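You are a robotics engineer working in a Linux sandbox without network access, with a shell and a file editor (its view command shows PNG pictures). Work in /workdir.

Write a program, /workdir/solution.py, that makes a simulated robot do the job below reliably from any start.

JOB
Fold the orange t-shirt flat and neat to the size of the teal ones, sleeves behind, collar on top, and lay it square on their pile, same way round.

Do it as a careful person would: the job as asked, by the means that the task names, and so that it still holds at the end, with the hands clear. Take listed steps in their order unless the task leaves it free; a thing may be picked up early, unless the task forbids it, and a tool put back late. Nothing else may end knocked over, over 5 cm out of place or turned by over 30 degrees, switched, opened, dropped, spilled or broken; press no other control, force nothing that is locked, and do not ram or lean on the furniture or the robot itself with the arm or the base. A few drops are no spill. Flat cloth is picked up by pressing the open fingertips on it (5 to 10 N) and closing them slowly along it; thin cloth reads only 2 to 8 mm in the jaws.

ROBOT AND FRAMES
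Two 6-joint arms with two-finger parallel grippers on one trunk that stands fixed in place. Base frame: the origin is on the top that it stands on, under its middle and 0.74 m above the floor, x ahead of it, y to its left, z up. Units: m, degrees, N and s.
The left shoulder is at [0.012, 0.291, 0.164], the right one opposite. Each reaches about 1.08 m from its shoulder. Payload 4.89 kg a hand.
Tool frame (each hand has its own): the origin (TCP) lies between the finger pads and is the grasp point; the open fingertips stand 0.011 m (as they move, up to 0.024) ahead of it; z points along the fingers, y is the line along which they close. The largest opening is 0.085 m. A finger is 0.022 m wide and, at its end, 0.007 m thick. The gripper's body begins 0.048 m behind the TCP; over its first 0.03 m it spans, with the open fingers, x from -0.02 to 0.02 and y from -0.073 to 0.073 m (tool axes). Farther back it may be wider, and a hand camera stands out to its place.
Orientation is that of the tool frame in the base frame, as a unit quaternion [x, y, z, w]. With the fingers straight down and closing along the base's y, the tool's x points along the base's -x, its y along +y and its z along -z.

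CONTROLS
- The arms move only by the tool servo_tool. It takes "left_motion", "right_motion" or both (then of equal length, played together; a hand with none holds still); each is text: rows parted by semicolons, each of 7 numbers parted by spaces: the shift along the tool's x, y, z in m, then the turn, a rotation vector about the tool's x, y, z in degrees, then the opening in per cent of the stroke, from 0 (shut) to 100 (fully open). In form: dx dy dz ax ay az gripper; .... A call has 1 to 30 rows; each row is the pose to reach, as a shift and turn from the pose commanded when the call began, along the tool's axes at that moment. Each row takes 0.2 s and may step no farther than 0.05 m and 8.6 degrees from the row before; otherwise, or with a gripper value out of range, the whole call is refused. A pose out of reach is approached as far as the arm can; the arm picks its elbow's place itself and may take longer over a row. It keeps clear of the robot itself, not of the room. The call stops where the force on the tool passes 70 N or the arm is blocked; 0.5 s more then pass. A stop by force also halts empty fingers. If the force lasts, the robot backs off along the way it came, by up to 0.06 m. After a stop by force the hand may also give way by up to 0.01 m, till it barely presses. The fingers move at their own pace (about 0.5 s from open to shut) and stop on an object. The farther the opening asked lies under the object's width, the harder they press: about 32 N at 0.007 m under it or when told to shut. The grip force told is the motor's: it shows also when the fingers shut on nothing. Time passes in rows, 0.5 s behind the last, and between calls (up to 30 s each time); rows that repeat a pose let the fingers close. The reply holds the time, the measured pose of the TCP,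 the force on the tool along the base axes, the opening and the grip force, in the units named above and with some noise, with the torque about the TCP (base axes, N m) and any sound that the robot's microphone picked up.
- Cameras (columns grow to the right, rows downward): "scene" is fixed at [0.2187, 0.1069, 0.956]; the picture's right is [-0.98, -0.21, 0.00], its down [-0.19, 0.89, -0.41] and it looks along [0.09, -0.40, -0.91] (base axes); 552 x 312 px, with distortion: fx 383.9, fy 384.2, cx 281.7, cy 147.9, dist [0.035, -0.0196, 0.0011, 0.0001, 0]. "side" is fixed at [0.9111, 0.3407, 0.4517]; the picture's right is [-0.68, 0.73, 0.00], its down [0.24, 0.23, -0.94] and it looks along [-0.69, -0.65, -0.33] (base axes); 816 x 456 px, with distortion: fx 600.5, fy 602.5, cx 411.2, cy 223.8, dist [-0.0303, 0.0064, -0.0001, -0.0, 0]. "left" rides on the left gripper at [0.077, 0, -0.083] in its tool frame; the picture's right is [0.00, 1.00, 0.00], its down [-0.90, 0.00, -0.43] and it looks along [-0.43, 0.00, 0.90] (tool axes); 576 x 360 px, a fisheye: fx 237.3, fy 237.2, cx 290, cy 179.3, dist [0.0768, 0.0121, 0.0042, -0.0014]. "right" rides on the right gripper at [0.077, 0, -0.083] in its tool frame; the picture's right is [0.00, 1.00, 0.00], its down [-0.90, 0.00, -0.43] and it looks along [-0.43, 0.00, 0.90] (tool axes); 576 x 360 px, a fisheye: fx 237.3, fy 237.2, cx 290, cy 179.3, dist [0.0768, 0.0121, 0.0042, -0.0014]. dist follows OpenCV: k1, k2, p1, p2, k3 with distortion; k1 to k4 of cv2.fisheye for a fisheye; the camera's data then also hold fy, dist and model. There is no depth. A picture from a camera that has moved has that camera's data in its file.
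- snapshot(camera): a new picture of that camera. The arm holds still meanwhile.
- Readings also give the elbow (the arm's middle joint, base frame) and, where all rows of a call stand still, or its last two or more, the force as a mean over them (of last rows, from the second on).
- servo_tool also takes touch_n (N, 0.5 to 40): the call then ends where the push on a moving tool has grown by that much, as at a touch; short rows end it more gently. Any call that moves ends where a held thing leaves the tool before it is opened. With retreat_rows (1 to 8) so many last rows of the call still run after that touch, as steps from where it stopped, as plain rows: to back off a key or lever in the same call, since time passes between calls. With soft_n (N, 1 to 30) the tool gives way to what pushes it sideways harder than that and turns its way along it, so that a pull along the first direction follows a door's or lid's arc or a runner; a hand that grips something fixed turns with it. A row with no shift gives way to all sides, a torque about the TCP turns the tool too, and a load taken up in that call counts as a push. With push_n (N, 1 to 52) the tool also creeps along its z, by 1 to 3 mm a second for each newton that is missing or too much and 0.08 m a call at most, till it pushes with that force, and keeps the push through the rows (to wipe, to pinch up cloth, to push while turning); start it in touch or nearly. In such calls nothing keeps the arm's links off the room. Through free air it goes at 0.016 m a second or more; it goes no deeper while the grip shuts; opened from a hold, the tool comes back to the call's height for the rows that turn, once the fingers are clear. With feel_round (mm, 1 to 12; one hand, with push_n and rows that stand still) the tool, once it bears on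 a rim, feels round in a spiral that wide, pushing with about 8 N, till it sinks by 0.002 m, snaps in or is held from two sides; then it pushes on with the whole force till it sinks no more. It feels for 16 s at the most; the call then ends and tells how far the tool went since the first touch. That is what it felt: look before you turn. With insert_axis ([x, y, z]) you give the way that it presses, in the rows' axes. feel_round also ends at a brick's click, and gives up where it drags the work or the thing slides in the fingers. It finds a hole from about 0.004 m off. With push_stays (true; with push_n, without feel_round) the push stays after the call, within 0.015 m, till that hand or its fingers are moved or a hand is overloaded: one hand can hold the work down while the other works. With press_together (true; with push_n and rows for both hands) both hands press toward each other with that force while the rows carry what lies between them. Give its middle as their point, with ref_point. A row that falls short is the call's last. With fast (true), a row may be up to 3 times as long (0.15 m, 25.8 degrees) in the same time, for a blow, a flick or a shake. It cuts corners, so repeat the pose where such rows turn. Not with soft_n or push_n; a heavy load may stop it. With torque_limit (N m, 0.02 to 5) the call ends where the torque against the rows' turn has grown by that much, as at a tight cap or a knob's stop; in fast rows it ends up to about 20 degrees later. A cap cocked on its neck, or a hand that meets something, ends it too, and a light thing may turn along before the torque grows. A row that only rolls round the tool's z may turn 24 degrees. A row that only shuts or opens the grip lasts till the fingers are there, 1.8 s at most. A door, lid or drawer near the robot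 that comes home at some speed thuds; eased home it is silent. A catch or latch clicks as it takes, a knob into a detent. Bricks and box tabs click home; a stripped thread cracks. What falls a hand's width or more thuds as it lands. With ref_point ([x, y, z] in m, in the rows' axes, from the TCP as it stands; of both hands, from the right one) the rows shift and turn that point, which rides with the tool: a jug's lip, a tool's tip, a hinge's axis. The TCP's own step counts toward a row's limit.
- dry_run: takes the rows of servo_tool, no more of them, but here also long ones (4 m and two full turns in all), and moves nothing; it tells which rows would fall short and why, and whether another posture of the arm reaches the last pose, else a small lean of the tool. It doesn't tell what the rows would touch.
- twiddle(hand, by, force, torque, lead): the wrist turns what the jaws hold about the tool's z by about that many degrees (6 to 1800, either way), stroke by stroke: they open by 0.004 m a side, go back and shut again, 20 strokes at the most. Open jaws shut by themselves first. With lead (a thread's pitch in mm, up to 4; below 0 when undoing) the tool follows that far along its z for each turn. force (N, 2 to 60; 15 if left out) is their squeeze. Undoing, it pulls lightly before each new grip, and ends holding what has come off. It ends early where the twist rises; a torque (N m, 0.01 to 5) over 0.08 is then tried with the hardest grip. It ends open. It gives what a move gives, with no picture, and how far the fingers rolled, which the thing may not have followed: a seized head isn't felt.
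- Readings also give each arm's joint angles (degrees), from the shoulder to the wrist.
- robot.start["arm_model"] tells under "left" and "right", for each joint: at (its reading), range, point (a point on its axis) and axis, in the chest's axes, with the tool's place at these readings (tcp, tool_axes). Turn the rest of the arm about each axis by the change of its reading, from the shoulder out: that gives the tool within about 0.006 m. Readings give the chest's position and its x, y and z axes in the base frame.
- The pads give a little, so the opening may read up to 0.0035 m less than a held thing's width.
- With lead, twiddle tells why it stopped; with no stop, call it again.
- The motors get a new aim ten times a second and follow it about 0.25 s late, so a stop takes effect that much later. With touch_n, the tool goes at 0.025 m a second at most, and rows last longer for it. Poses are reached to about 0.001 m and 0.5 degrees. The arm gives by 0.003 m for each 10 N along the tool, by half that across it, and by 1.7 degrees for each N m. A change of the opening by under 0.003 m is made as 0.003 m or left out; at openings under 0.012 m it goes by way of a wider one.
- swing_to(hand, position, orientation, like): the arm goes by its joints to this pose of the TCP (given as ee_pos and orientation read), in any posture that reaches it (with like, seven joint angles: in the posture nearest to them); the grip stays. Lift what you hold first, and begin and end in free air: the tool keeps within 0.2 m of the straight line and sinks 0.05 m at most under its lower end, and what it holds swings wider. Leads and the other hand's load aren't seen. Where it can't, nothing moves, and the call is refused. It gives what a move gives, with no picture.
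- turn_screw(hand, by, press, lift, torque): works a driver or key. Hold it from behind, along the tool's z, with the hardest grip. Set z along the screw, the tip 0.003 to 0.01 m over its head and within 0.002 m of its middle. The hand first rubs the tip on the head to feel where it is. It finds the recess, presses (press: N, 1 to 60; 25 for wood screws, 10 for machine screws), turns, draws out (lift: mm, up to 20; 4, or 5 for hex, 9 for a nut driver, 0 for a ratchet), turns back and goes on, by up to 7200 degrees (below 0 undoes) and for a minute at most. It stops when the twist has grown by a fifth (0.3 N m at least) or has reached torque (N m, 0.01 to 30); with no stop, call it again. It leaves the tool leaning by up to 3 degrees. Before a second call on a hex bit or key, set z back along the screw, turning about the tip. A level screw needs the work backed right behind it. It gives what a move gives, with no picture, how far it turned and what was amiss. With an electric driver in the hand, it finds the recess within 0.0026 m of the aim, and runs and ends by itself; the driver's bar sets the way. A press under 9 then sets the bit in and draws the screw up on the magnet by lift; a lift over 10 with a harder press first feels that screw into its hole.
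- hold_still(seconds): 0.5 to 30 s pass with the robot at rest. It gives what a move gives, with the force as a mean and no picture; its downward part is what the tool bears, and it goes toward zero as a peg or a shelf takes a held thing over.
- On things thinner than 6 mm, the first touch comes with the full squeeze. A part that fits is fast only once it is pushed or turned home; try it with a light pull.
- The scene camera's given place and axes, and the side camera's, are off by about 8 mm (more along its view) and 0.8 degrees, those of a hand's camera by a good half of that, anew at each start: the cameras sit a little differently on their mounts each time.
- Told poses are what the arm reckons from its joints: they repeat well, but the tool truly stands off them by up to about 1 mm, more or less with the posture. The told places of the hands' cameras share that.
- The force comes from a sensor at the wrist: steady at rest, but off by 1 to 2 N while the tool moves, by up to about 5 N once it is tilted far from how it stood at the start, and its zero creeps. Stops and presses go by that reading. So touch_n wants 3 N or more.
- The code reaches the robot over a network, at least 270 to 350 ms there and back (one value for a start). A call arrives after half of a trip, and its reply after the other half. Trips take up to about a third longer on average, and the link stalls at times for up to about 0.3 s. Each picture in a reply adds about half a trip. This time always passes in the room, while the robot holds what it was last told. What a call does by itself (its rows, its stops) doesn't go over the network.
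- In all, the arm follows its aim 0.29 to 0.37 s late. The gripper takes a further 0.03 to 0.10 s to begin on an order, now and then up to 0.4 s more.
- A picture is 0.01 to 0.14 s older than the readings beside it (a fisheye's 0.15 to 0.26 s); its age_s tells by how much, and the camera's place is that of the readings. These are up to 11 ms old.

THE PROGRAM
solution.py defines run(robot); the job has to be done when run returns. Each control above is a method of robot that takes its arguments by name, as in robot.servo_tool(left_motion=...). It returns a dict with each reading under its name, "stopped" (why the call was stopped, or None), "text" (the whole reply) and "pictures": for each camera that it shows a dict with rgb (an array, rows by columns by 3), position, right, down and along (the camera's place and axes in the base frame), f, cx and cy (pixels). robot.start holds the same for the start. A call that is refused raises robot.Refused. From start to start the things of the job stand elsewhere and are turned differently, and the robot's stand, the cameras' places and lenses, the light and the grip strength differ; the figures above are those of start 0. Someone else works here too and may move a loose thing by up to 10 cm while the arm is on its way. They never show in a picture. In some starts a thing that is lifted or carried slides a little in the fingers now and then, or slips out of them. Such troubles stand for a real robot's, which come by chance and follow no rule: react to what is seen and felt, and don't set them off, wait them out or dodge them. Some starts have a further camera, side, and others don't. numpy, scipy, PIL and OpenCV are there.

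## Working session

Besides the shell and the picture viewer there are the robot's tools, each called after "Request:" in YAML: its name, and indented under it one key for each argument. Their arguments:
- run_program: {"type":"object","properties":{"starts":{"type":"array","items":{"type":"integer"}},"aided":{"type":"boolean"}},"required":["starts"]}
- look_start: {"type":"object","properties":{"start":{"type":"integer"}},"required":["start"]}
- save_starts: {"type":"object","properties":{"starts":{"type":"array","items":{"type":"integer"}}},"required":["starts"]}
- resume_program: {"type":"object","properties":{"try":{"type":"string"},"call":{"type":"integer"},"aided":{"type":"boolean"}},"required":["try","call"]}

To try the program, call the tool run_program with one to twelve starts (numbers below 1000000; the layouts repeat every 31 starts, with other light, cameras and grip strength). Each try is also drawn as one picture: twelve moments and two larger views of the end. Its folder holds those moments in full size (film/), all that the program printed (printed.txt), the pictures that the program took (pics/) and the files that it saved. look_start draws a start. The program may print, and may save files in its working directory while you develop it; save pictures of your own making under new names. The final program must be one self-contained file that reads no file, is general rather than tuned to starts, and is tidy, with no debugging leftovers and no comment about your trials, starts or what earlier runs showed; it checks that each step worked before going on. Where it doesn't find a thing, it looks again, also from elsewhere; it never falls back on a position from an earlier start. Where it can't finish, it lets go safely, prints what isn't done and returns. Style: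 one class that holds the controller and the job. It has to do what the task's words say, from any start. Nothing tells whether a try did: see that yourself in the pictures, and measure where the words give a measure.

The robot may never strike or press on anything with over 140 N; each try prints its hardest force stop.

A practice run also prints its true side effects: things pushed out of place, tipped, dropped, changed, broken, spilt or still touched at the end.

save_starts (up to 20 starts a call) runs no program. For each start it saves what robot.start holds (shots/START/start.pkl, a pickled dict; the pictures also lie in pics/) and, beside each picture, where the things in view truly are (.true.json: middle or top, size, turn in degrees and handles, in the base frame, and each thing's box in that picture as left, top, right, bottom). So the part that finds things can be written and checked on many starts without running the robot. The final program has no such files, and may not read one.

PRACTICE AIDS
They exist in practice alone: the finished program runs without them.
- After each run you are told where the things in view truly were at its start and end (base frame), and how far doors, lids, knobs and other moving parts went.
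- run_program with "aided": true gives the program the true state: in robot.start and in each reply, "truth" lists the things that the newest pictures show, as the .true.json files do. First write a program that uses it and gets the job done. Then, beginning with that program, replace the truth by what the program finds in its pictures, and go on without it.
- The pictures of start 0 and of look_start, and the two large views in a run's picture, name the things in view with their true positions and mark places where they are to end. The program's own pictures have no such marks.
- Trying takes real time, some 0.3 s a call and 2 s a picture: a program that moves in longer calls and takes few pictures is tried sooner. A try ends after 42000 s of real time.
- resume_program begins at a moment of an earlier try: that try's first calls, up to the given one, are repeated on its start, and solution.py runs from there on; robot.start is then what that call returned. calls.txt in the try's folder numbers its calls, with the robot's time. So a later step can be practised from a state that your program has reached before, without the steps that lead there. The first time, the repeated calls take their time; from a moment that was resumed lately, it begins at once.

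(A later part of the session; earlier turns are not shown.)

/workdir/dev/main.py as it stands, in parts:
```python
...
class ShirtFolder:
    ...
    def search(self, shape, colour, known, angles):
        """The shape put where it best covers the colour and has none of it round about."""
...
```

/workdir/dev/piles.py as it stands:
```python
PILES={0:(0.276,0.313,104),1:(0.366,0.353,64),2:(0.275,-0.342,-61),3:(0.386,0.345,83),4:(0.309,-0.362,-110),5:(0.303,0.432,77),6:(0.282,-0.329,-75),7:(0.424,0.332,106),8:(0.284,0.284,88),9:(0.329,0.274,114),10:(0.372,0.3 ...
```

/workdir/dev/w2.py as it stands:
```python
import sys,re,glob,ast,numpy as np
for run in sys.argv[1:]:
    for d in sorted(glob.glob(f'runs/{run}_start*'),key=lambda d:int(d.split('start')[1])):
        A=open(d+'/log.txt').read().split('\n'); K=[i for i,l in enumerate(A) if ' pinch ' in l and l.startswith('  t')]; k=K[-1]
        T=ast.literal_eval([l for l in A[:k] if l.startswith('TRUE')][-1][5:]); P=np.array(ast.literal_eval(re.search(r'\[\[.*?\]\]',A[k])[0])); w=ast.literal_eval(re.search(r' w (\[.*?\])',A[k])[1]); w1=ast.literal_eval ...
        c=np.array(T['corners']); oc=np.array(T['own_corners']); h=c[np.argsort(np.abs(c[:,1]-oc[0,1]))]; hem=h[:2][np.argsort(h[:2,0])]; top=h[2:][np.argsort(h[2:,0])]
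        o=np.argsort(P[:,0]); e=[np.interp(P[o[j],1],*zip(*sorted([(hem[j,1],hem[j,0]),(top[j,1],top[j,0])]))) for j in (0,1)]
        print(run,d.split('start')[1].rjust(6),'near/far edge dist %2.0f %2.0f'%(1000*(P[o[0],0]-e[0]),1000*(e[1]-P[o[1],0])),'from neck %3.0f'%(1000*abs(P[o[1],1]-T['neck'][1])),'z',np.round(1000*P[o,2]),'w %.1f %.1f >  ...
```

View /workdir/dev/a.png

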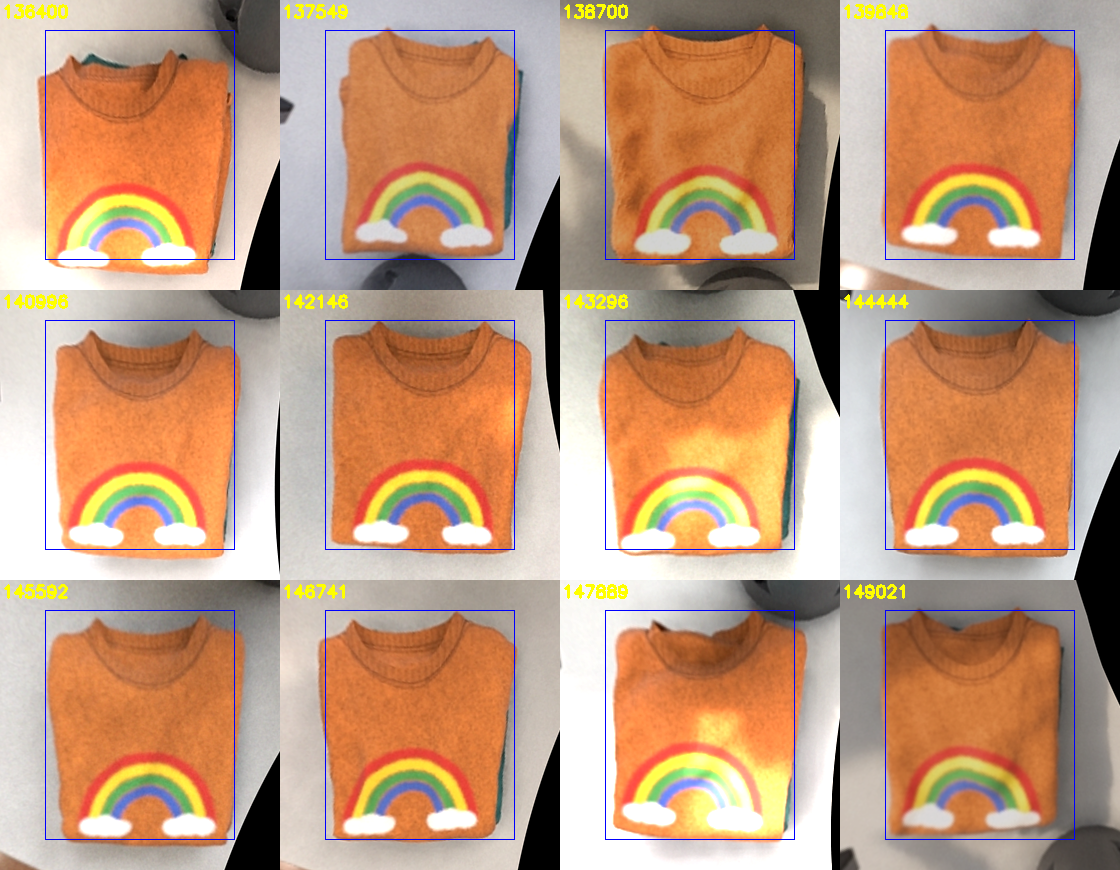

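```bash
cd /workdir && sed -i "s/K=\[i for i,l in enumerate(A) if ' pinch ' in l and l.startswith('  t')\]; k=K\[-1\]/K=[i for i,l in enumerate(A) if ' pinch ' in l and l.startswith('  t')]; k=K[-1]/" dev/w2.py; python3 dev/w2.py 033 025 | cut -c1-150; grep -E "^PILEFIT|^SHIRT strip|^RESULT|^BEFORE" runs/033_start136400/log.txt runs/025_start93000/log.txt | cut -d: -f2- | cut -c1-330; for d in 033_start136400 025_start93000; do grep -E "^  t.*(carry|lay_on)" runs/$d/log.txt | cut -c1-200 | tail -6; done
```

```text
033 136400 near/far edge dist 41 42 from neck 212 z [29. 30.] w 7.3 6.4 > 7.3 6.4 yaw 177 splay [ 1. 30.]
033 137549 near/far edge dist 48 27 from neck 202 z [30. 28.] w 6.4 7.2 > 6.0 7.2 yaw 183 splay [30. -3.]
033 138700 near/far edge dist 52 42 from neck 207 z [30. 30.] w 7.7 7.2 > 7.2 7.2 yaw 182 splay [30. -3.]
033 139848 near/far edge dist 41 49 from neck 215 z [29. 30.] w 7.1 6.9 > 6.9 6.9 yaw 178 splay [ 1. 29.]
033 140996 near/far edge dist 39 42 from neck 215 z [29. 31.] w 7.2 6.5 > 7.2 6.1 yaw 178 splay [ 1. 30.]
033 142146 near/far edge dist 45 49 from neck 216 z [29. 30.] w 6.7 6.7 > 6.7 6.7 yaw 180 splay [ 1. 30.]
033 143296 near/far edge dist 41 43 from neck 216 z [29. 30.] w 8.3 7.5 > 7.5 7.3 yaw 178 splay [ 1. 30.]
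033 144444 near/far edge dist 41 49 from neck 217 z [30. 30.] w 6.5 6.8 > 6.0 6.5 yaw 179 splay [-3. 30.]
033 145592 near/far edge dist 46 49 from neck 217 z [30. 30.] w 7.2 7.2 > 7.2 7.2 yaw 179 splay [ 1. 30.]
033 146741 near/far edge dist 38 47 from neck 213 z [29. 31.] w 6.0 7.6 > 6.0 7.6 yaw 180 splay [-3. 30.]
033 147889 near/far edge dist 44 48 from neck 217 z [28. 30.] w 7.5 7.2 > 7.5 7.2 yaw 177 splay [ 1. 30.]
033 149021 near/far edge dist 49 37 from neck 207 z [30. 29.] w 7.3 6.9 > 6.9 6.9 yaw 180 splay [30. -3.]
025  93000 near/far edge dist 43 43 from neck 221 z [28. 30.] w 7.2 5.6 > 7.2 5.6 yaw 178 splay [ 1. 30.]
025  94166 near/far edge dist 47 45 from neck 220 z [28. 30.] w 7.9 7.2 > 7.9 6.8 yaw 178 splay [ 1. 30.]
025  95294 near/far edge dist 39 38 from neck 218 z [28. 30.] w 8.4 6.7 > 7.1 6.3 yaw 178 splay [ 1. 30.]
025  96460 near/far edge dist 48 46 from neck 218 z [29. 30.] w 8.4 8.4 > 7.6 7.2 yaw 178 splay [ 1. 30.]
025  97602 near/far edge dist 39 43 from neck 211 z [28. 31.] w 8.0 8.4 > 7.2 8.4 yaw 176 splay [ 1. 30.]
025  98750 near/far edge dist 41 44 from neck 216 z [28. 30.] w 7.2 8.4 > 7.2 8.1 yaw 179 splay [-3. 30.]
025  99891 near/far edge dist 44 46 from neck 217 z [29. 30.] w 8.4 6.3 > 7.6 6.3 yaw 178 splay [ 1. 30.]
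025 101039 near/far edge dist 40 39 from neck 217 z [29. 29.] w 7.2 7.2 > 7.2 6.4 yaw 179 splay [ 1. 30.]
025 102192 near/far edge dist 44 49 from neck 217 z [28. 29.] w 8.7 8.0 > 8.0 7.6 yaw 179 splay [ 1. 30.]
025 103330 near/far edge dist 42 46 from neck 217 z [29. 30.] w 8.4 8.4 > 7.2 7.2 yaw 179 splay [ 1. 30.]
025 104476 near/far edge dist 46 38 from neck 206 z [30. 28.] w 7.6 7.2 > 7.6 6.8 yaw 182 splay [30. -3.]
025 105628 near/far edge dist 44 43 from neck 216 z [29. 30.] w 8.3 8.6 > 7.9 7.9 yaw 179 splay [ 1. 30.]
PILEFIT [0.283 0.312 0.031] -166.5 w0.178 l0.218 {'name': 'folded teal t-shirt', 'centre': [0.276, 0.313, 0.031], 'size': [0.189, 0.229, 0.021], 'yaw': 104.0, 'tilt': 0, 'foot_top_z': [0.021, 0.042]}
SHIRT strip {'x': 0.405, 'y': -0.321, 'angle': -90.334, 'scale': 1.0, 'plus_hem': 0.081, 'plus_top': 0.067, 'minus_hem': 0.079, 'minus_top': 0.104, 'length': 0.447, 'z': 0.008} neck [ 0.405 -0.307]
PILEFIT [0.28  0.313 0.03 ] -166.3 w0.182 l0.223 {'name': 'folded teal t-shirt', 'centre': [0.276, 0.313, 0.031], 'size': [0.189, 0.229, 0.021], 'yaw': 104.0, 'tilt': 0, 'foot_top_z': [0.021, 0.042]}
SHIRT strip {'x': 0.392, 'y': -0.309, 'angle': -91.957, 'scale': 1.0, 'plus_hem': 0.081, 'plus_top': 0.079, 'minus_hem': 0.079, 'minus_top': 0.089, 'length': 0.447, 'z': 0.008} neck [ 0.392 -0.295]
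BEFORE {'name': 'orange t-shirt', 'centre': [0.297, 0.316, 0.058], 'corners': [[0.173, 0.38, 0.064], [0.221, 0.201, 0.064], [0.406, 0.254, 0.065], [0.38, 0.413, 0.061]], 'top_z': 0.086, 'own_corners': [[0.207, 0.286, 0.045], [0.202, 0.334, 0.047], [0.248, 0.262, 0.066], [0.255, 0.32, 0.051]], 'lies_open': 0.26, 'neck': [0.199, 0
RESULT 0 top 0.071 cor [[-0.125, -0.073], [-0.118, 0.089], [0.076, 0.106], [0.079, -0.092]] neck [0.085, 0.016] own [[0.079, 0.008], [0.069, -0.039], [0.041, 0.045], [0.019, -0.011]]
PILEFIT [0.28  0.312 0.03 ] -166.0 w0.177 l0.217 {'name': 'folded teal t-shirt', 'centre': [0.276, 0.313, 0.031], 'size': [0.189, 0.229, 0.021], 'yaw': 104.0, 'tilt': 0, 'foot_top_z': [0.021, 0.042]}
SHIRT strip {'x': 0.399, 'y': -0.317, 'angle': -89.535, 'scale': 0.996, 'plus_hem': 0.086, 'plus_top': 0.07, 'minus_hem': 0.078, 'minus_top': 0.095, 'length': 0.445, 'z': 0.008} neck [ 0.398 -0.303]
PILEFIT [0.278 0.314 0.029] -165.9 w0.181 l0.222 {'name': 'folded teal t-shirt', 'centre': [0.276, 0.313, 0.031], 'size': [0.189, 0.229, 0.021], 'yaw': 104.0, 'tilt': 0, 'foot_top_z': [0.021, 0.042]}
SHIRT strip {'x': 0.394, 'y': -0.31, 'angle': -89.84, 'scale': 0.996, 'plus_hem': 0.084, 'plus_top': 0.074, 'minus_hem': 0.077, 'minus_top': 0.087, 'length': 0.445, 'z': 0.008} neck [ 0.394 -0.296]
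RESULT 0 top 0.079 cor [[-0.118, -0.073], [-0.112, 0.079], [0.091, -0.088], [0.096, 0.09]] neck [0.097, -0.0] own [[0.087, 0.029], [0.057, -0.028], [0.037, 0.056], [0.03, -0.021]]
  t65.4 lay_on_pile [[0.355, 0.019, 0.206, 177.129, -0.157, -2.871], [0.442, -0.185, 0.206, -2.784, -0.2, 30.163]] w [0.0847, 0.0851] F [[-0.3, 0.3, 0.1], [0.1, -0.1, -0.1]] G [0.0, 0.0]
  t83.7 carry [[0.349, -0.08, 0.304, 177.128, 0.134, 3.787], [0.442, -0.085, 0.305, -2.461, 0.264, 39.04]] w [0.0073, 0.0064] F [[1.1, -0.3, -0.5], [-1.1, -0.4, -0.9]] G [19.6, 21.6]
  t90.0 carry [[0.186, 0.334, 0.307, 103.48, 44.944, 4.201], [0.209, 0.246, 0.308, -76.39, 45.07, 39.051]] w [0.0068, 0.0053] F [[2.0, 1.7, -1.3], [0.1, -0.4, -0.5]] G [19.3, 39.1]
  t95.8 lay_on_pile [[0.38, 0.379, 0.08, 102.32, 45.213, -1.09], [0.399, 0.288, 0.08, -78.157, 45.159, 32.541]] w [0.0068, 0.0053] F [[1.0, 0.5, -1.0], [-0.4, 1.2, 0.1]] G [19.0, 38.6]
  t97.9 lay_on_pile [[0.418, 0.385, 0.12, 101.78, 44.928, -1.099], [0.437, 0.265, 0.113, -77.567, 45.189, 32.622]] w [0.024, 0.0231] F [[0.9, 1.9, -1.2], [0.0, -0.8, -0.4]] G [0.0, 0.0]
  t99.3 lay_on_pile [[0.409, 0.424, 0.189, 102.281, 44.728, -1.286], [0.445, 0.226, 0.183, -77.745, 44.765, 32.537]] w [0.0851, 0.0851] F [[1.2, 2.4, -1.0], [-0.4, 0.0, -0.9]] G [0.1, 0.0]
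  t72.2 lay_on_pile [[0.349, 0.022, 0.204, 178.153, -0.527, -2.873], [0.436, -0.181, 0.206, -1.838, -0.217, 30.132]] w [0.0851, 0.0851] F [[-0.4, 0.2, 0.7], [0.2, -2.0, 0.4]]
  t86.7 carry [[0.345, -0.079, 0.3, 178.182, -0.519, 3.776], [0.436, -0.081, 0.301, -1.736, 0.247, 38.787]] w [0.0072, 0.0056] F [[0.7, 0.2, 0.2], [0.2, -3.5, -1.0]]
  t92.7 carry [[0.182, 0.333, 0.302, 104.077, 44.897, 4.5], [0.206, 0.245, 0.305, -75.807, 44.899, 39.271]] w [0.0068, 0.0052] F [[1.6, -1.6, 2.4], [1.4, -3.9, 0.0]]
  t98.6 lay_on_pile [[0.376, 0.38, 0.079, 103.348, 44.873, -1.476], [0.397, 0.291, 0.079, -76.853, 45.08, 32.266]] w [0.0068, 0.0052] F [[1.4, -2.2, 2.7], [0.1, -3.2, 0.5]]
  t100.8 lay_on_pile [[0.416, 0.388, 0.118, 103.385, 44.789, -1.568], [0.436, 0.27, 0.112, -76.729, 45.083, 32.338]] w [0.0236, 0.0236] F [[1.2, -0.7, 2.4], [1.0, -4.2, 0.1]]
  t102.3 lay_on_pile [[0.406, 0.427, 0.188, 103.182, 45.075, -1.254], [0.445, 0.231, 0.182, -76.844, 44.906, 32.417]] w [0.0851, 0.0851] F [[1.3, -1.1, 1.8], [1.1, -4.0, 0.2]]
```

View /workdir/runs/033_start136400/film.png

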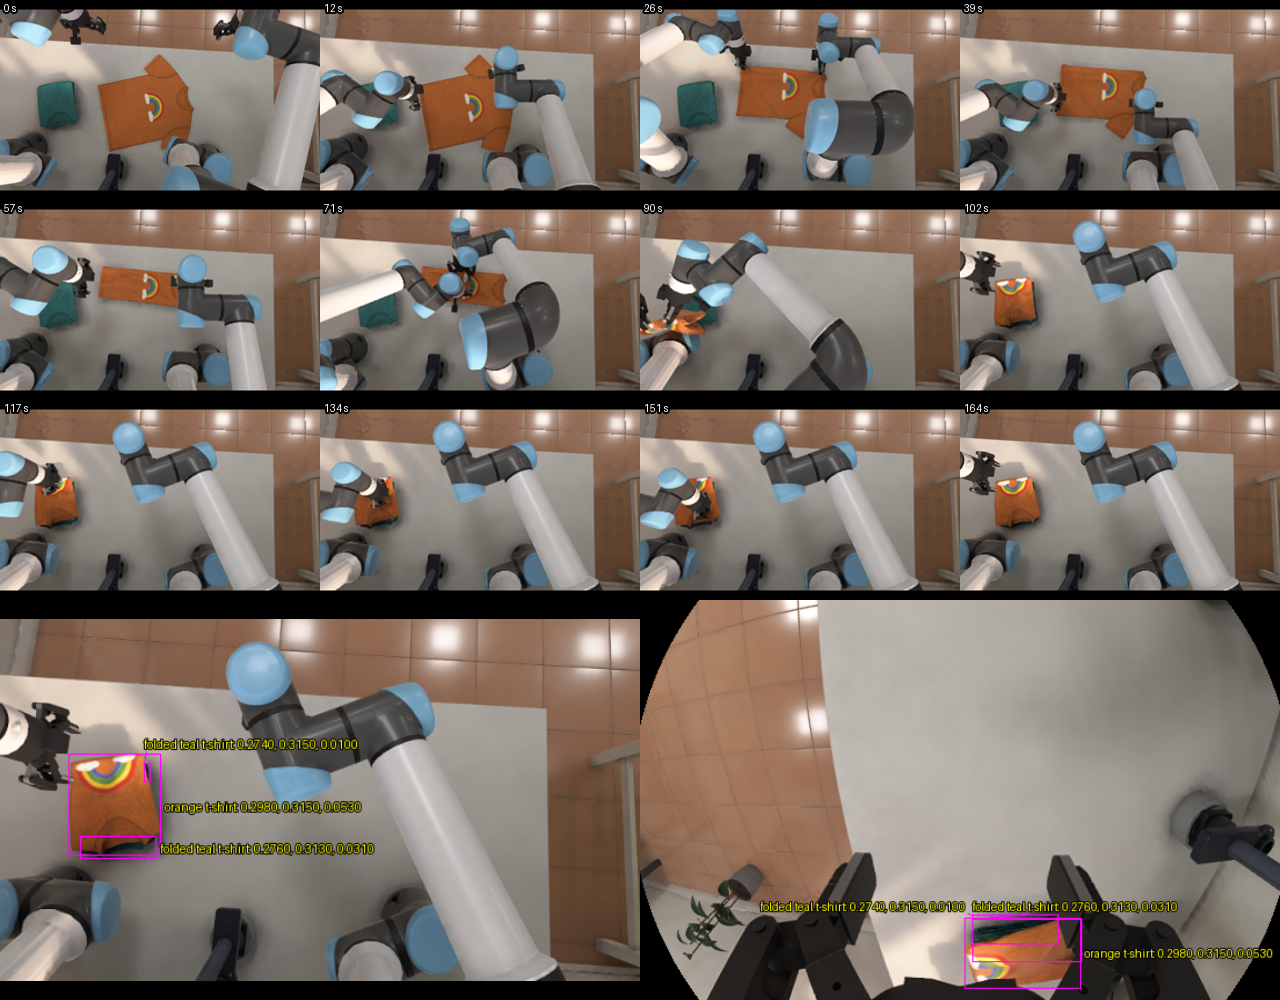

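```bash
cd /workdir && python3 - <<'E'
import re,glob,sys,numpy as np; sys.path.insert(0,'dev')
from piles import PILES
R=[]
for d in sorted(glob.glob('runs/02[45]_*')+glob.glob('runs/03[13]_*'),key=lambda d:int(d.split('start')[1])%31):
    n=int(d.split('start')[1]); T=open(d+'/log.txt').read(); x,y,yaw=PILES[n%31]; a=np.radians(yaw+90); u=np.array([np.cos(a),np.sin(a)]); v=np.array([-u[1],u[0]])
    m=re.findall(r'PILEFIT \[\s*(\S+)\s+(\S+)\s+(\S+)\s*\] (\S+) w(\S+) l(\S+)',T)[-1]; m=list(map(float,m)); e=(np.array(m[:2])-[x,y])*1000
    r=re.search(r'RESULT \S+ top (\S+) cor (\[\[.*?\]\]) neck (\[.*?\])',T); c=np.array(eval(r[2]))*1000; nk=np.array(eval(r[3]))*1000; ch=re.search(r'CHOSEN (\S+) (\S+)',T)
    R.append([n%31,int(d[5:8]),e@u,e@v,(m[3]-yaw-90+180)%360-180,1000*m[5],c[:2,0].min(),c[2:,0].max(),nk[0],nk[1],(c[:,1].min()+c[:,1].max())/2,int(ch[1]),int(ch[2])])
R=np.array(R); np.set_printoptions(linewidth=150,suppress=True); print('L run eu ev eang len fold shoulder neck_u neck_v mid_v first last'); print(np.round(R).astype(int))
for name,k in (('rev',np.isin(R[:,0],(2,4,6))),('hub',R[:,11]>=40),('rest',~np.isin(R[:,0],(2,4,6))&(R[:,11]<40))): print(name,k.sum(),np.round(R[k,2:11].mean(0),1),np.round(R[k,2:11].std(0),1))
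E
```

```text
Traceback (most recent call last):
  File "<stdin>", line 8, in <module>
ValueError: invalid literal for int() with base 10: '(45,'
```

```bash
cd /workdir && cat > dev/bias.py <<'E'
import re,glob,sys,numpy as np; sys.path.insert(0,'dev')
from piles import PILES
R=[]
for d in sorted([d for a in sys.argv[1:] for d in glob.glob(f'runs/{a}_*')],key=lambda d:int(d.split('start')[1])%31):
    n=int(d.split('start')[1]); T=open(d+'/log.txt').read(); x,y,yaw=PILES[n%31]; a=np.radians(yaw+90); u=np.array([np.cos(a),np.sin(a)]); v=np.array([-u[1],u[0]])
    m=re.findall(r'PILEFIT \[\s*(\S+)\s+(\S+)\s+(\S+)\s*\] (\S+) w(\S+) l(\S+)',T)[-1]; m=list(map(float,m)); e=(np.array(m[:2])-[x,y])*1000
    r=re.search(r'RESULT \S+ top (\S+) cor (\[\[.*?\]\]) neck (\[.*?\])',T); c=np.array(eval(r[2]))*1000; nk=np.array(eval(r[3]))*1000; ch=re.search(r'CHOSEN (\S+) (\S+)',T)
    R.append([n%31,int(d[5:8]),e@u,e@v,(m[3]-yaw-90+180)%360-180,1000*m[5],c[:2,0].min(),c[2:,0].max(),nk[0],nk[1],(c[:,1].min()+c[:,1].max())/2,int(ch[1]),int(ch[2])])
R=np.array(R); np.set_printoptions(linewidth=150,suppress=True); print('L run eu ev eang len fold shoulder neck_u neck_v mid_v first last'); print(np.round(R).astype(int))
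for name,k in (('rev',np.isin(R[:,0],(2,4,6))),('hub',R[:,11]>=40),('rest',~np.isin(R[:,0],(2,4,6))&(R[:,11]<40))): print(name,k.sum(),np.round(R[k,2:11].mean(0),1),np.round(R[k,2:11].std(0),1))
E
python3 dev/bias.py 025 031 033
```

```text
L run eu ev eang len fold shoulder neck_u neck_v mid_v first last
[[   0   25   -2    0    0  222 -118   96   97    0    1   44   45]
 [   0   25   -2    0    0  223 -114   88   90   -2    3   45   45]
 [   0   33   -4    1    0  223 -125   79   85   16    7   44   45]
 [   2   31    1    2   -1  224 -106   90   90    4    6    0   45]
 [   2   33   -1    0   -1  222 -110  102  102   -7   -2    0   50]
 [   4   31   -1    1    0  222 -110   91   99  -12   -2    0   25]
 [   4   33    0    1    0  219 -108   99   99    8    5    0   25]
 [   5   31   -1    1   -1  224 -116   89   97   -5    1   44   45]
 [   6   25   -1    0   -1  221 -120   94   94   -5   -6    0   40]
 [   6   33    1    1   -1  223 -113   91   97    0    2    0   35]
 [   7   25   -1    0    0  222 -102   96   98    3   -2   14   25]
 [   7   33    0    1    0  223 -119   96  101   -6   -3   14   25]
 [   8   33   -2   -1    0  224 -116   92   98    1   -3   44   45]
 [   9   25   -1    0    0  222 -118   95  100    4    2   34   40]
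 [   9   31    0   -1    0  223 -112   94   95    0   -2   34   45]
 [  10   25   -1    0    0  222 -111   99   98   -3   -2   24   35]
 [  11   25   -2    1   -1  221 -118   93   95   -9   -8   25   45]
 [  11   33   -2   -1   -1  222 -117   91   96   -8   -8   25   45]
 [  14   25    0    1    0  221 -116   94   93    8    0   45   45]
 [  14   33   -1    0    0  223 -120   87   97   19   12   45   45]
 [  15   25   -1    0    0  223 -118   90   95    2    0   44   35]
 [  15   33   -1    0    0  223 -117   91  100    7    2   45   40]
 [  16   25   -3    0    0  221 -117   92   98   -5   -6   25   20]
 [  16   33   -4   -1    0  222 -119   89   97   -6   -5   24   20]
 [  18   31   -1    0    0  221 -108   93   97    3    0   14    5]
 [  18   33   -1    0    0  221 -110   89   99   15    2   14    5]
 [  19   25   -3   -1    0  224 -116   86   89   -2    0   44   45]
 [  19   25   -3    0    0  225 -121   93   80  -12   -5   44   45]
 [  19   31   -2    0    0  225 -120   87   89   12    8   44   45]
 [  19   33   -1   -1    0  224 -119   90   85    3    0   44   45]]
rev 6 [  -0.3    0.6   -0.8  221.8 -111.2   94.5   96.8   -2.     0.7] [1.  0.6 0.4 1.6 4.5 4.5 3.9 6.8 4. ]
hub 13 [  -1.8   -0.1   -0.2  223.4 -118.2   89.4   91.9    3.6    1.9] [1.  0.7 0.2 1.1 2.8 4.1 5.9 8.3 4.4]
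rest 11 [  -1.4    0.    -0.1  221.8 -113.7   93.4   97.6   -1.1   -3. ] [1.2 0.8 0.3 0.7 5.3 2.9 1.8 6.7 3.2]
```

```bash
cd /workdir && wc dev/main.py && sed -n 1,330p dev/main.py
```

```text
  886  5385 46439 dev/main.py
"""Folds an open t-shirt and lays it on the pile of folded ones.

The shirt stays face up throughout. Both hands pinch it on a fold line, lift it so that the cloth
beyond the line hangs, and lay it down over that cloth. This tucks first the far side and then the
near side behind. The strip is then lifted across its middle and laid on the pile, hem half below.

A pose of both hands is an array of two rows, left and right: x, y, z, yaw (the side that the camera
is on), tilt (about the tool's x; positive brings the fingers towards the robot), splay (about the
line of the jaws; positive brings the fingers towards the other hand) and opening.

A shape is a dict that places the outline of a shirt: x, y of the top of its collar, the angle in
which the collar points, the height z, a scale, the length that shows, and how far it shows to its
plus (anticlockwise) and minus side at the hem and at the top.
"""
from contextlib import suppress
from itertools import product

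import cv2
import numpy as np
from scipy.ndimage import binary_closing, binary_fill_holes, label, map_coordinates
from scipy.optimize import least_squares
from scipy.spatial.transform import Rotation
from scipy.stats import theilslopes

X, Y, UP = np.eye(3)
HANDS = ('left', 'right')
SIDES = np.array([1, -1])
YAW, TILT, SPLAY, OPENING = 3, 4, 5, 6
FINGERS_DOWN = Rotation.from_euler('x', 180, degrees=True)


class ShirtFolder:
    # Half the outline of a t-shirt at scale 1, from the middle of the hem to the back of the neck.
    PATTERN = np.array([(-0.447, 0.0), (-0.447, 0.166), (-0.185, 0.167), (-0.199, 0.203),
                        (-0.109, 0.256), (-0.055, 0.175), (-0.014, 0.075), (0.0, 0.054),
                        (-0.013, 0.022), (-0.015, 0.0)])
    PLACE = ('x', 'y', 'angle')
    CUTS = ('plus_hem', 'plus_top', 'minus_hem', 'minus_top')
    STAGES = {'open': (), 'plus side folded': CUTS[:2], 'minus side folded': CUTS[2:], 'strip': CUTS}
    CELL = 0.004                # of the plan view of the table
    BEHIND, AHEAD = -0.2, 0.66  # the room that the arms may use
    INSET = 0.02                # of a pinch from the hem or the shoulder
    SIDE_BEND = 0.0015          # cloth that the bend of a side fold takes up
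    END_BEND = 0.015            # cloth that the bend across the middle takes up
    GRIP = 0.043                # of each hand from the middle of the strip
    TAUT = 0.003                # by which each hand then draws the strip wider
    SPLAYS = (-3, 30)           # of the hand whose arm stands near the pile, and of the other
    GATHER = (7, 9)             # more splay of these hands, which keeps the hanging ends from flaring
    ONE_LAYER = 0.0012          # the least that the jaws read on a pinch of one layer
    TWO_LAYERS = 0.005          # and on a pinch of two
    TOLERANCE = 0.025           # of the folded shirt's edges from the pile's
    ATTEMPTS = 8

    def __init__(self, robot):
        self.robot = robot
        self.troubles = (RuntimeError, ValueError, robot.Refused)
        self.reading = robot.start
        chest = np.array(robot.start['chest position'])
        self.bases = [chest + robot.start['arm_model'][hand]['point'][0] for hand in HANDS]
        self.openings = np.array([100.0, 100.0])
        self.way_back = []
        self.ahead = self.AHEAD
        self.mounts = np.zeros((2, 2, 3))
        self.table_edge = np.array([0.0, 0.75])
        self.grid = np.stack(np.meshgrid(np.arange(-0.1, 0.85, self.CELL),
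                                         np.arange(-0.8, 0.8, self.CELL), indexing='ij'), axis=-1)
        self.pile = self.shirt = self.stage = None
        self.pile_views, self.shirt_views = [], []

    # ---------------------------------------------------------------- poses and the arms' room

    @staticmethod
    def heading(degrees):
        return np.array([np.cos(np.radians(degrees)), np.sin(np.radians(degrees)), 0.0])

    @staticmethod
    def wrapped(degrees):
        return (degrees + 180) % 360 - 180

    @staticmethod
    def rotation(hand, poses):
        angles = poses[..., YAW:OPENING] * [1, SIDES[hand], 1]
        return Rotation.from_euler('ZXY', angles, degrees=True) * FINGERS_DOWN

    @staticmethod
    def pose(places, z, yaw=90.0, tilt=0.0, splay=0.0, opening=0.0):
        """Both hands at these places; yaw is that of the left hand, the right one faces it."""
        pose = np.zeros((2, 7))
        pose[:, :2] = np.asarray(places)[:, :2]
        pose[:, 2], pose[:, YAW] = z, (yaw, yaw - 180)
        pose[:, TILT], pose[:, SPLAY], pose[:, OPENING] = tilt, splay, opening
        return pose

    @staticmethod
    def shifted(pose, shift, opening=None):
        pose = pose.copy()
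        pose[:, :3] += shift
        if opening is not None:
            pose[:, OPENING] = opening
        return pose

    def now(self):
        rows = []
        for name, side, opening in zip(HANDS, SIDES, self.openings):
            turn = Rotation.from_quat(self.reading[name + '_orientation']) * FINGERS_DOWN
            yaw, tilt, splay = turn.as_euler('ZXY', degrees=True)
            yaw = 90 * side + self.wrapped(yaw - 90 * side)
            rows.append([*self.reading[name + '_ee_pos'], yaw, side * tilt, splay, opening])
        return np.array(rows)

    def skeleton(self, hand, poses):
        """Spheres that cover an arm at each pose: centres, radii, and how far the arm stretches.

        The first 17 cover the foot and the upper arm, the last 21 the wrist and the gripper.
        """
        sign, base, tcp = -SIDES[hand], self.bases[hand], poses[:, :3]
        x, y, z = np.moveaxis(self.rotation(hand, poses).as_matrix(), 2, 0)
        wrist = tcp - 0.242 * z
        east, north, _ = (wrist - base).T
        pan = np.arctan2(north, east) - sign * np.arcsin(0.127 / np.hypot(east, north).clip(0.13))
        out = np.stack([np.cos(pan), np.sin(pan), 0 * pan], axis=1)
        normal = sign * np.cross(UP, out)
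        link = sign * np.cross(z, normal)
        knuckle = wrist - 0.1 * link / np.linalg.norm(link, axis=1, keepdims=True)
        forearm_end = knuckle - 0.127 * normal
        span, rise = ((forearm_end - base) * out).sum(1), forearm_end[:, 2] - base[2]
        stretch = np.hypot(span, rise)
        bend = (0.425 ** 2 + stretch ** 2 - 0.392 ** 2) / (0.85 * stretch)
        lift = (np.arctan2(rise, span) + np.arccos(bend.clip(-1, 1)))[:, None]
        elbow = base + 0.425 * (np.cos(lift) * out + np.sin(lift) * UP)
        shoulder = base + 0 * tcp
        links = [(shoulder - 0.14 * UP, shoulder - 0.05 * UP, 0.068, 3),
                 (shoulder, shoulder + 0.158 * normal, 0.061, 5),
                 (shoulder + 0.138 * normal, elbow + 0.138 * normal, 0.053, 9),
                 (elbow + 0.02 * normal, elbow + 0.14 * normal, 0.055, 3),
                 (elbow, forearm_end, 0.043, 8),
                 (forearm_end - 0.02 * normal, knuckle, 0.042, 4),
                 (knuckle, wrist, 0.042, 3),
                 (wrist - 0.02 * z, tcp - 0.11 * z, 0.044, 5),
                 (tcp - 0.075 * z - 0.04 * y, tcp - 0.075 * z + 0.04 * y, 0.023, 4),
                 (tcp - 0.05 * z, tcp + 0.014 * z, 0.015, 4),
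                 (tcp + 0.077 * x - 0.09 * z, tcp, 0.022, 1)]
        centres = np.concatenate([np.linspace(a, b, n, axis=1) for a, b, _, n in links], axis=1)
        return centres, np.concatenate([[r] * n for _, _, r, n in links]), stretch

    @staticmethod
    def gap(a, radii_a, b, radii_b):
        squares = ((a * a).sum(-1)[..., :, None] + (b * b).sum(-1)[..., None, :]
                   - 2 * a @ np.swapaxes(b, -1, -2))
        return (np.sqrt(np.abs(squares)) - radii_a[:, None] - radii_b).min(axis=(-1, -2))

    def slack(self, hand, poses, other=None):
        """Room to spare at poses (rows, options, 7), with the other arm at its rows if given."""
        centres, radii, stretch = self.skeleton(hand, poses.reshape(-1, 7))
        centres = centres.reshape(*poses.shape[:2], -1, 3)
        mast = np.linspace((0.0, 0.0, 0.05), (-0.2, 0.0, 0.9), 18)
        room = [0.8 - stretch.reshape(poses.shape[:2]),
                (centres[..., 0] - radii).min(-1) - self.BEHIND,
                self.ahead - (centres[..., 0] + radii).max(-1),
                self.gap(centres[..., :17, :], radii[:17], centres[..., -21:, :], radii[-21:]) - 0.05,
                self.gap(centres, radii, mast, np.full(len(mast), 0.025)) - 0.025]
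        if other is not None:
            room.append(self.gap(centres, radii, self.skeleton(1 - hand, other)[0][:, None], radii) - 0.036)
        return np.min(room, axis=0)

    def least_slack(self, rows):
        return min(self.slack(hand, rows[:, hand, None], rows[:, 1 - hand]).min() for hand in (0, 1))

    def lean_clear(self, rows, paired, end_level):
        """The rows with the hands leaning, smoothly and as little as keeps the arms clear.

        Paired hands hold the same cloth close together, so they keep their splay and tilt alike.
        """
        if self.least_slack(rows) >= 0:
            return rows
        leans = np.stack(np.meshgrid(np.arange(-70, 75, 5), np.arange(-20, 28, 4)), -1).reshape(-1, 2)
        cost = np.abs(leans) @ [1, 5 if paired else 1]
        jerk = 0.1 * ((leans[:, None] - leans) ** 2).sum(-1)
        planned = rows.copy()
        for hand, mind_other in ((0, False), (1, False), (0, True), (1, True), (0, True)):
            options = np.repeat(rows[:, hand, None], len(leans), axis=1)
            options[..., TILT:OPENING] += leans
            slack = self.slack(hand, options, planned[:, 1 - hand] if mind_other else None)
            costs = cost + 2e4 * (-slack).clip(0) + 1e6 * (np.abs(options[..., TILT]) > 56)
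            if paired and mind_other:
                strain = np.abs(planned[:, :, TILT] - rows[:, :, TILT])
                follows = strain[:, 1 - hand] >= strain[:, hand]
                costs += 8 * follows[:, None] * np.abs(options[..., TILT] - planned[:, 1 - hand, None, TILT])
            if end_level:
                costs[-1] += 1e6 * (leans[:, 0] != 0)
            totals = [costs[0] + jerk[cost.argmin()]]
            for row in costs[1:]:
                totals.append(row + (totals[-1] + jerk).min(axis=1))
            choice = totals[-1].argmin()
            for row in reversed(range(len(rows))):
                planned[row, hand] = options[row, choice]
                choice = (totals[row - 1] + jerk[choice]).argmin()
        return planned

    # ---------------------------------------------------------------- motion

    def subdivide(self, waypoints, step):
        rows, last = [], self.now()
        for pose in waypoints:
            change = pose - last
            count = max(np.linalg.norm(change[:, :3], axis=1).max() / step,
                        np.linalg.norm(change[:, YAW:OPENING], axis=1).max() / 7, 1)
            rows.extend(np.linspace(last, pose, int(np.ceil(count - 1e-6)) + 1)[1:])
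            last = pose
        return np.array(rows)

    def plan(self, *waypoints, step=0.045, paired=False, end_level=False):
        rows = self.lean_clear(self.subdivide(waypoints, step), paired, end_level)
        rows = self.subdivide(rows, step)
        if self.least_slack(rows) < min(-0.012, self.least_slack(self.now()[None]) - 0.002):
            raise RuntimeError('the arms have no room for the next move')
        return rows

    def servo(self, rows, **options):
        start = self.now()
        for hand, name in enumerate(HANDS):
            back = self.rotation(hand, start[hand]).inv()
            table = np.column_stack([back.apply(rows[:, hand, :3] - start[hand, :3]),
                                     (back * self.rotation(hand, rows[:, hand])).as_rotvec(degrees=True),
                                     rows[:, hand, OPENING].clip(0, 100)])
            options[name + '_motion'] = '; '.join(' '.join(f'{v:.5f}' for v in row) for row in table)
        self.reading = self.robot.servo_tool(**options)
        self.openings = rows[-1, :, OPENING]

    def check_free(self):
        if self.reading['stopped']:
            raise RuntimeError(self.reading['stopped'])

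    def play(self, rows):
        """Goes through the rows, and on with the next one where a row falls a little short."""
        while len(rows):
            self.servo(rows[:30])
            misses = np.linalg.norm(rows[:30, :, :3] - self.now()[:, :3], axis=-1).max(axis=1)
            reached = np.flatnonzero(misses < misses.min() + 0.002)[-1]
            if self.way_back:
                self.way_back = [*rows[reached::-1], *self.way_back]
            self.check_free()
            if misses[reached] > 0.025:
                raise RuntimeError('a hand did not get to its place')
            rows = self.subdivide(rows[reached + 1:], 0.048)

    def move(self, *waypoints, **options):
        self.play(self.plan(*waypoints, **options))

    # ---------------------------------------------------------------- seeing

    def project(self, view, points):
        """Column, row and distance of base-frame points in a hand camera's fisheye picture."""
        shift, turn = self.mounts[view['hand']]
        rays = (points - view['position']) @ view['axes'].T - shift
        x, y, z = np.moveaxis(rays + np.cross(rays, turn), -1, 0)
        across = np.hypot(x, y) + 1e-9
        angle = np.arctan2(across, z).clip(0, 1.7)
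        scale = angle * np.polyval([*view['dist'][::-1], 1], angle ** 2) / across
        return view['cx'] + view['f'] * x * scale, view['cy'] + view['fy'] * y * scale, np.hypot(across, z)

    def sample(self, view, layer, points):
        column, row, _ = self.project(view, points)
        return map_coordinates(view[layer], [row, column], order=1, mode='constant')

    def unhidden(self, view):
        """Which pixels show the room rather than the robot or the rim of the lens."""
        pose = self.now()
        spheres = []
        for arm in (0, 1):
            centres, radii, _ = self.skeleton(arm, pose[arm, None])
            count = -9 if arm == view['hand'] else None
            spheres.extend(zip(centres[0, :count], radii[:count] + 0.012))
            jaw = self.reading[HANDS[arm] + '_grip_width'] / 2
            finger = np.linspace((0, jaw + 0.003, 0.01, 0.016), (0, jaw + 0.012, -0.06, 0.02), 8)
            body = np.linspace((0, -0.05, -0.065, 0.024), (0, 0.05, -0.065, 0.024), 6)
            for *place, radius in np.vstack([finger, finger * [1, -1, 1, 1], body]):
                spheres.append((pose[arm, :3] + self.rotation(arm, pose[arm]).apply(place), radius))
        seen = np.zeros(view['rgb'].shape[:2], np.uint8)
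        cv2.circle(seen, (int(view['cx']), int(view['cy'])), int(1.18 * view['f']), 1, -1)
        for centre, radius in spheres:
            column, row, distance = self.project(view, centre)
            if distance > radius and (centre - view['position']) @ view['axes'][2] > 0:
                size = 1.1 * view['f'] * np.arcsin(radius / distance)
                cv2.circle(seen, (int(column), int(row)), int(size), 0, -1)
        return seen > 0

    def digest(self, picture, hand):
        """A picture with its layers: what is seen, the colour masks, and distances to their edges."""
        view = dict(picture, hand=hand, position=np.array(picture['position']),
                    axes=np.array([picture[axis] for axis in ('right', 'down', 'along')]))
        seen = self.unhidden(view)
        rgb = cv2.GaussianBlur(picture['rgb'].astype(np.float32), (0, 0), 0.8) + 2
        bright = rgb.sum(-1)
        grey = seen & (np.ptp(rgb, axis=-1) < 0.1 * bright) & (bright > np.percentile(bright[seen], 30))
        if grey.any():
            white = np.median(rgb[grey], axis=0)
            rgb *= white.mean() / white
        red, green, blue = np.moveaxis(rgb / rgb.sum(-1, keepdims=True), -1, 0)
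        warm = np.minimum(red - blue, 3 * (red - green))
        view['seen'] = seen.astype(np.float32)
        view['warm'] = (warm > 0.09).astype(np.float32)
        for colour, mask in (('orange', warm > 0.17), ('teal', green - red - (blue - green).clip(0) > 0.09)):
            mask = cv2.morphologyEx(mask.astype(np.uint8), cv2.MORPH_OPEN, np.ones((3, 3), np.uint8))
            mask = binary_fill_holes(mask).astype(np.uint8)
            view[colour] = mask.astype(np.float32)
            outside, inside = (cv2.distanceTransform(m, cv2.DIST_L2, 5) for m in (1 - mask, mask))
            view[colour + '_edge'] = cv2.GaussianBlur(outside - inside, (0, 0), 1).clip(-40, 40)
        view['orange_seen'] = view['seen']
        view['teal_seen'] = view['seen'] * (1 - cv2.dilate(view['orange'], np.ones((5, 5), np.uint8)))
        return view

    def look(self):
        return [self.digest(self.robot.snapshot(camera=name)['pictures'][name], hand)
                for hand, name in enumerate(HANDS)]

    def plan_view(self, views, layer, z):
        """A layer of the views as seen from above, from 0 to 1, and which cells are known."""
        points = np.dstack([self.grid, np.full(self.grid.shape[:2], z)])
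        total, weights = np.zeros((2, *points.shape[:2]))
        for view in views:
            seen = self.sample(view, layer + '_seen' if layer + '_seen' in view else 'seen', points) > 0.99
            weight = seen / np.linalg.norm(points - view['position'], axis=-1) ** 6
            total += weight * self.sample(view, layer, points)
            weights += weight
        return total / (weights + 1e-9), weights > 0

    def on_table(self):
        x, y = np.moveaxis(self.grid, -1, 0)
        return (x > 0) & (x < np.polyval(self.table_edge, y) - 0.005)
```

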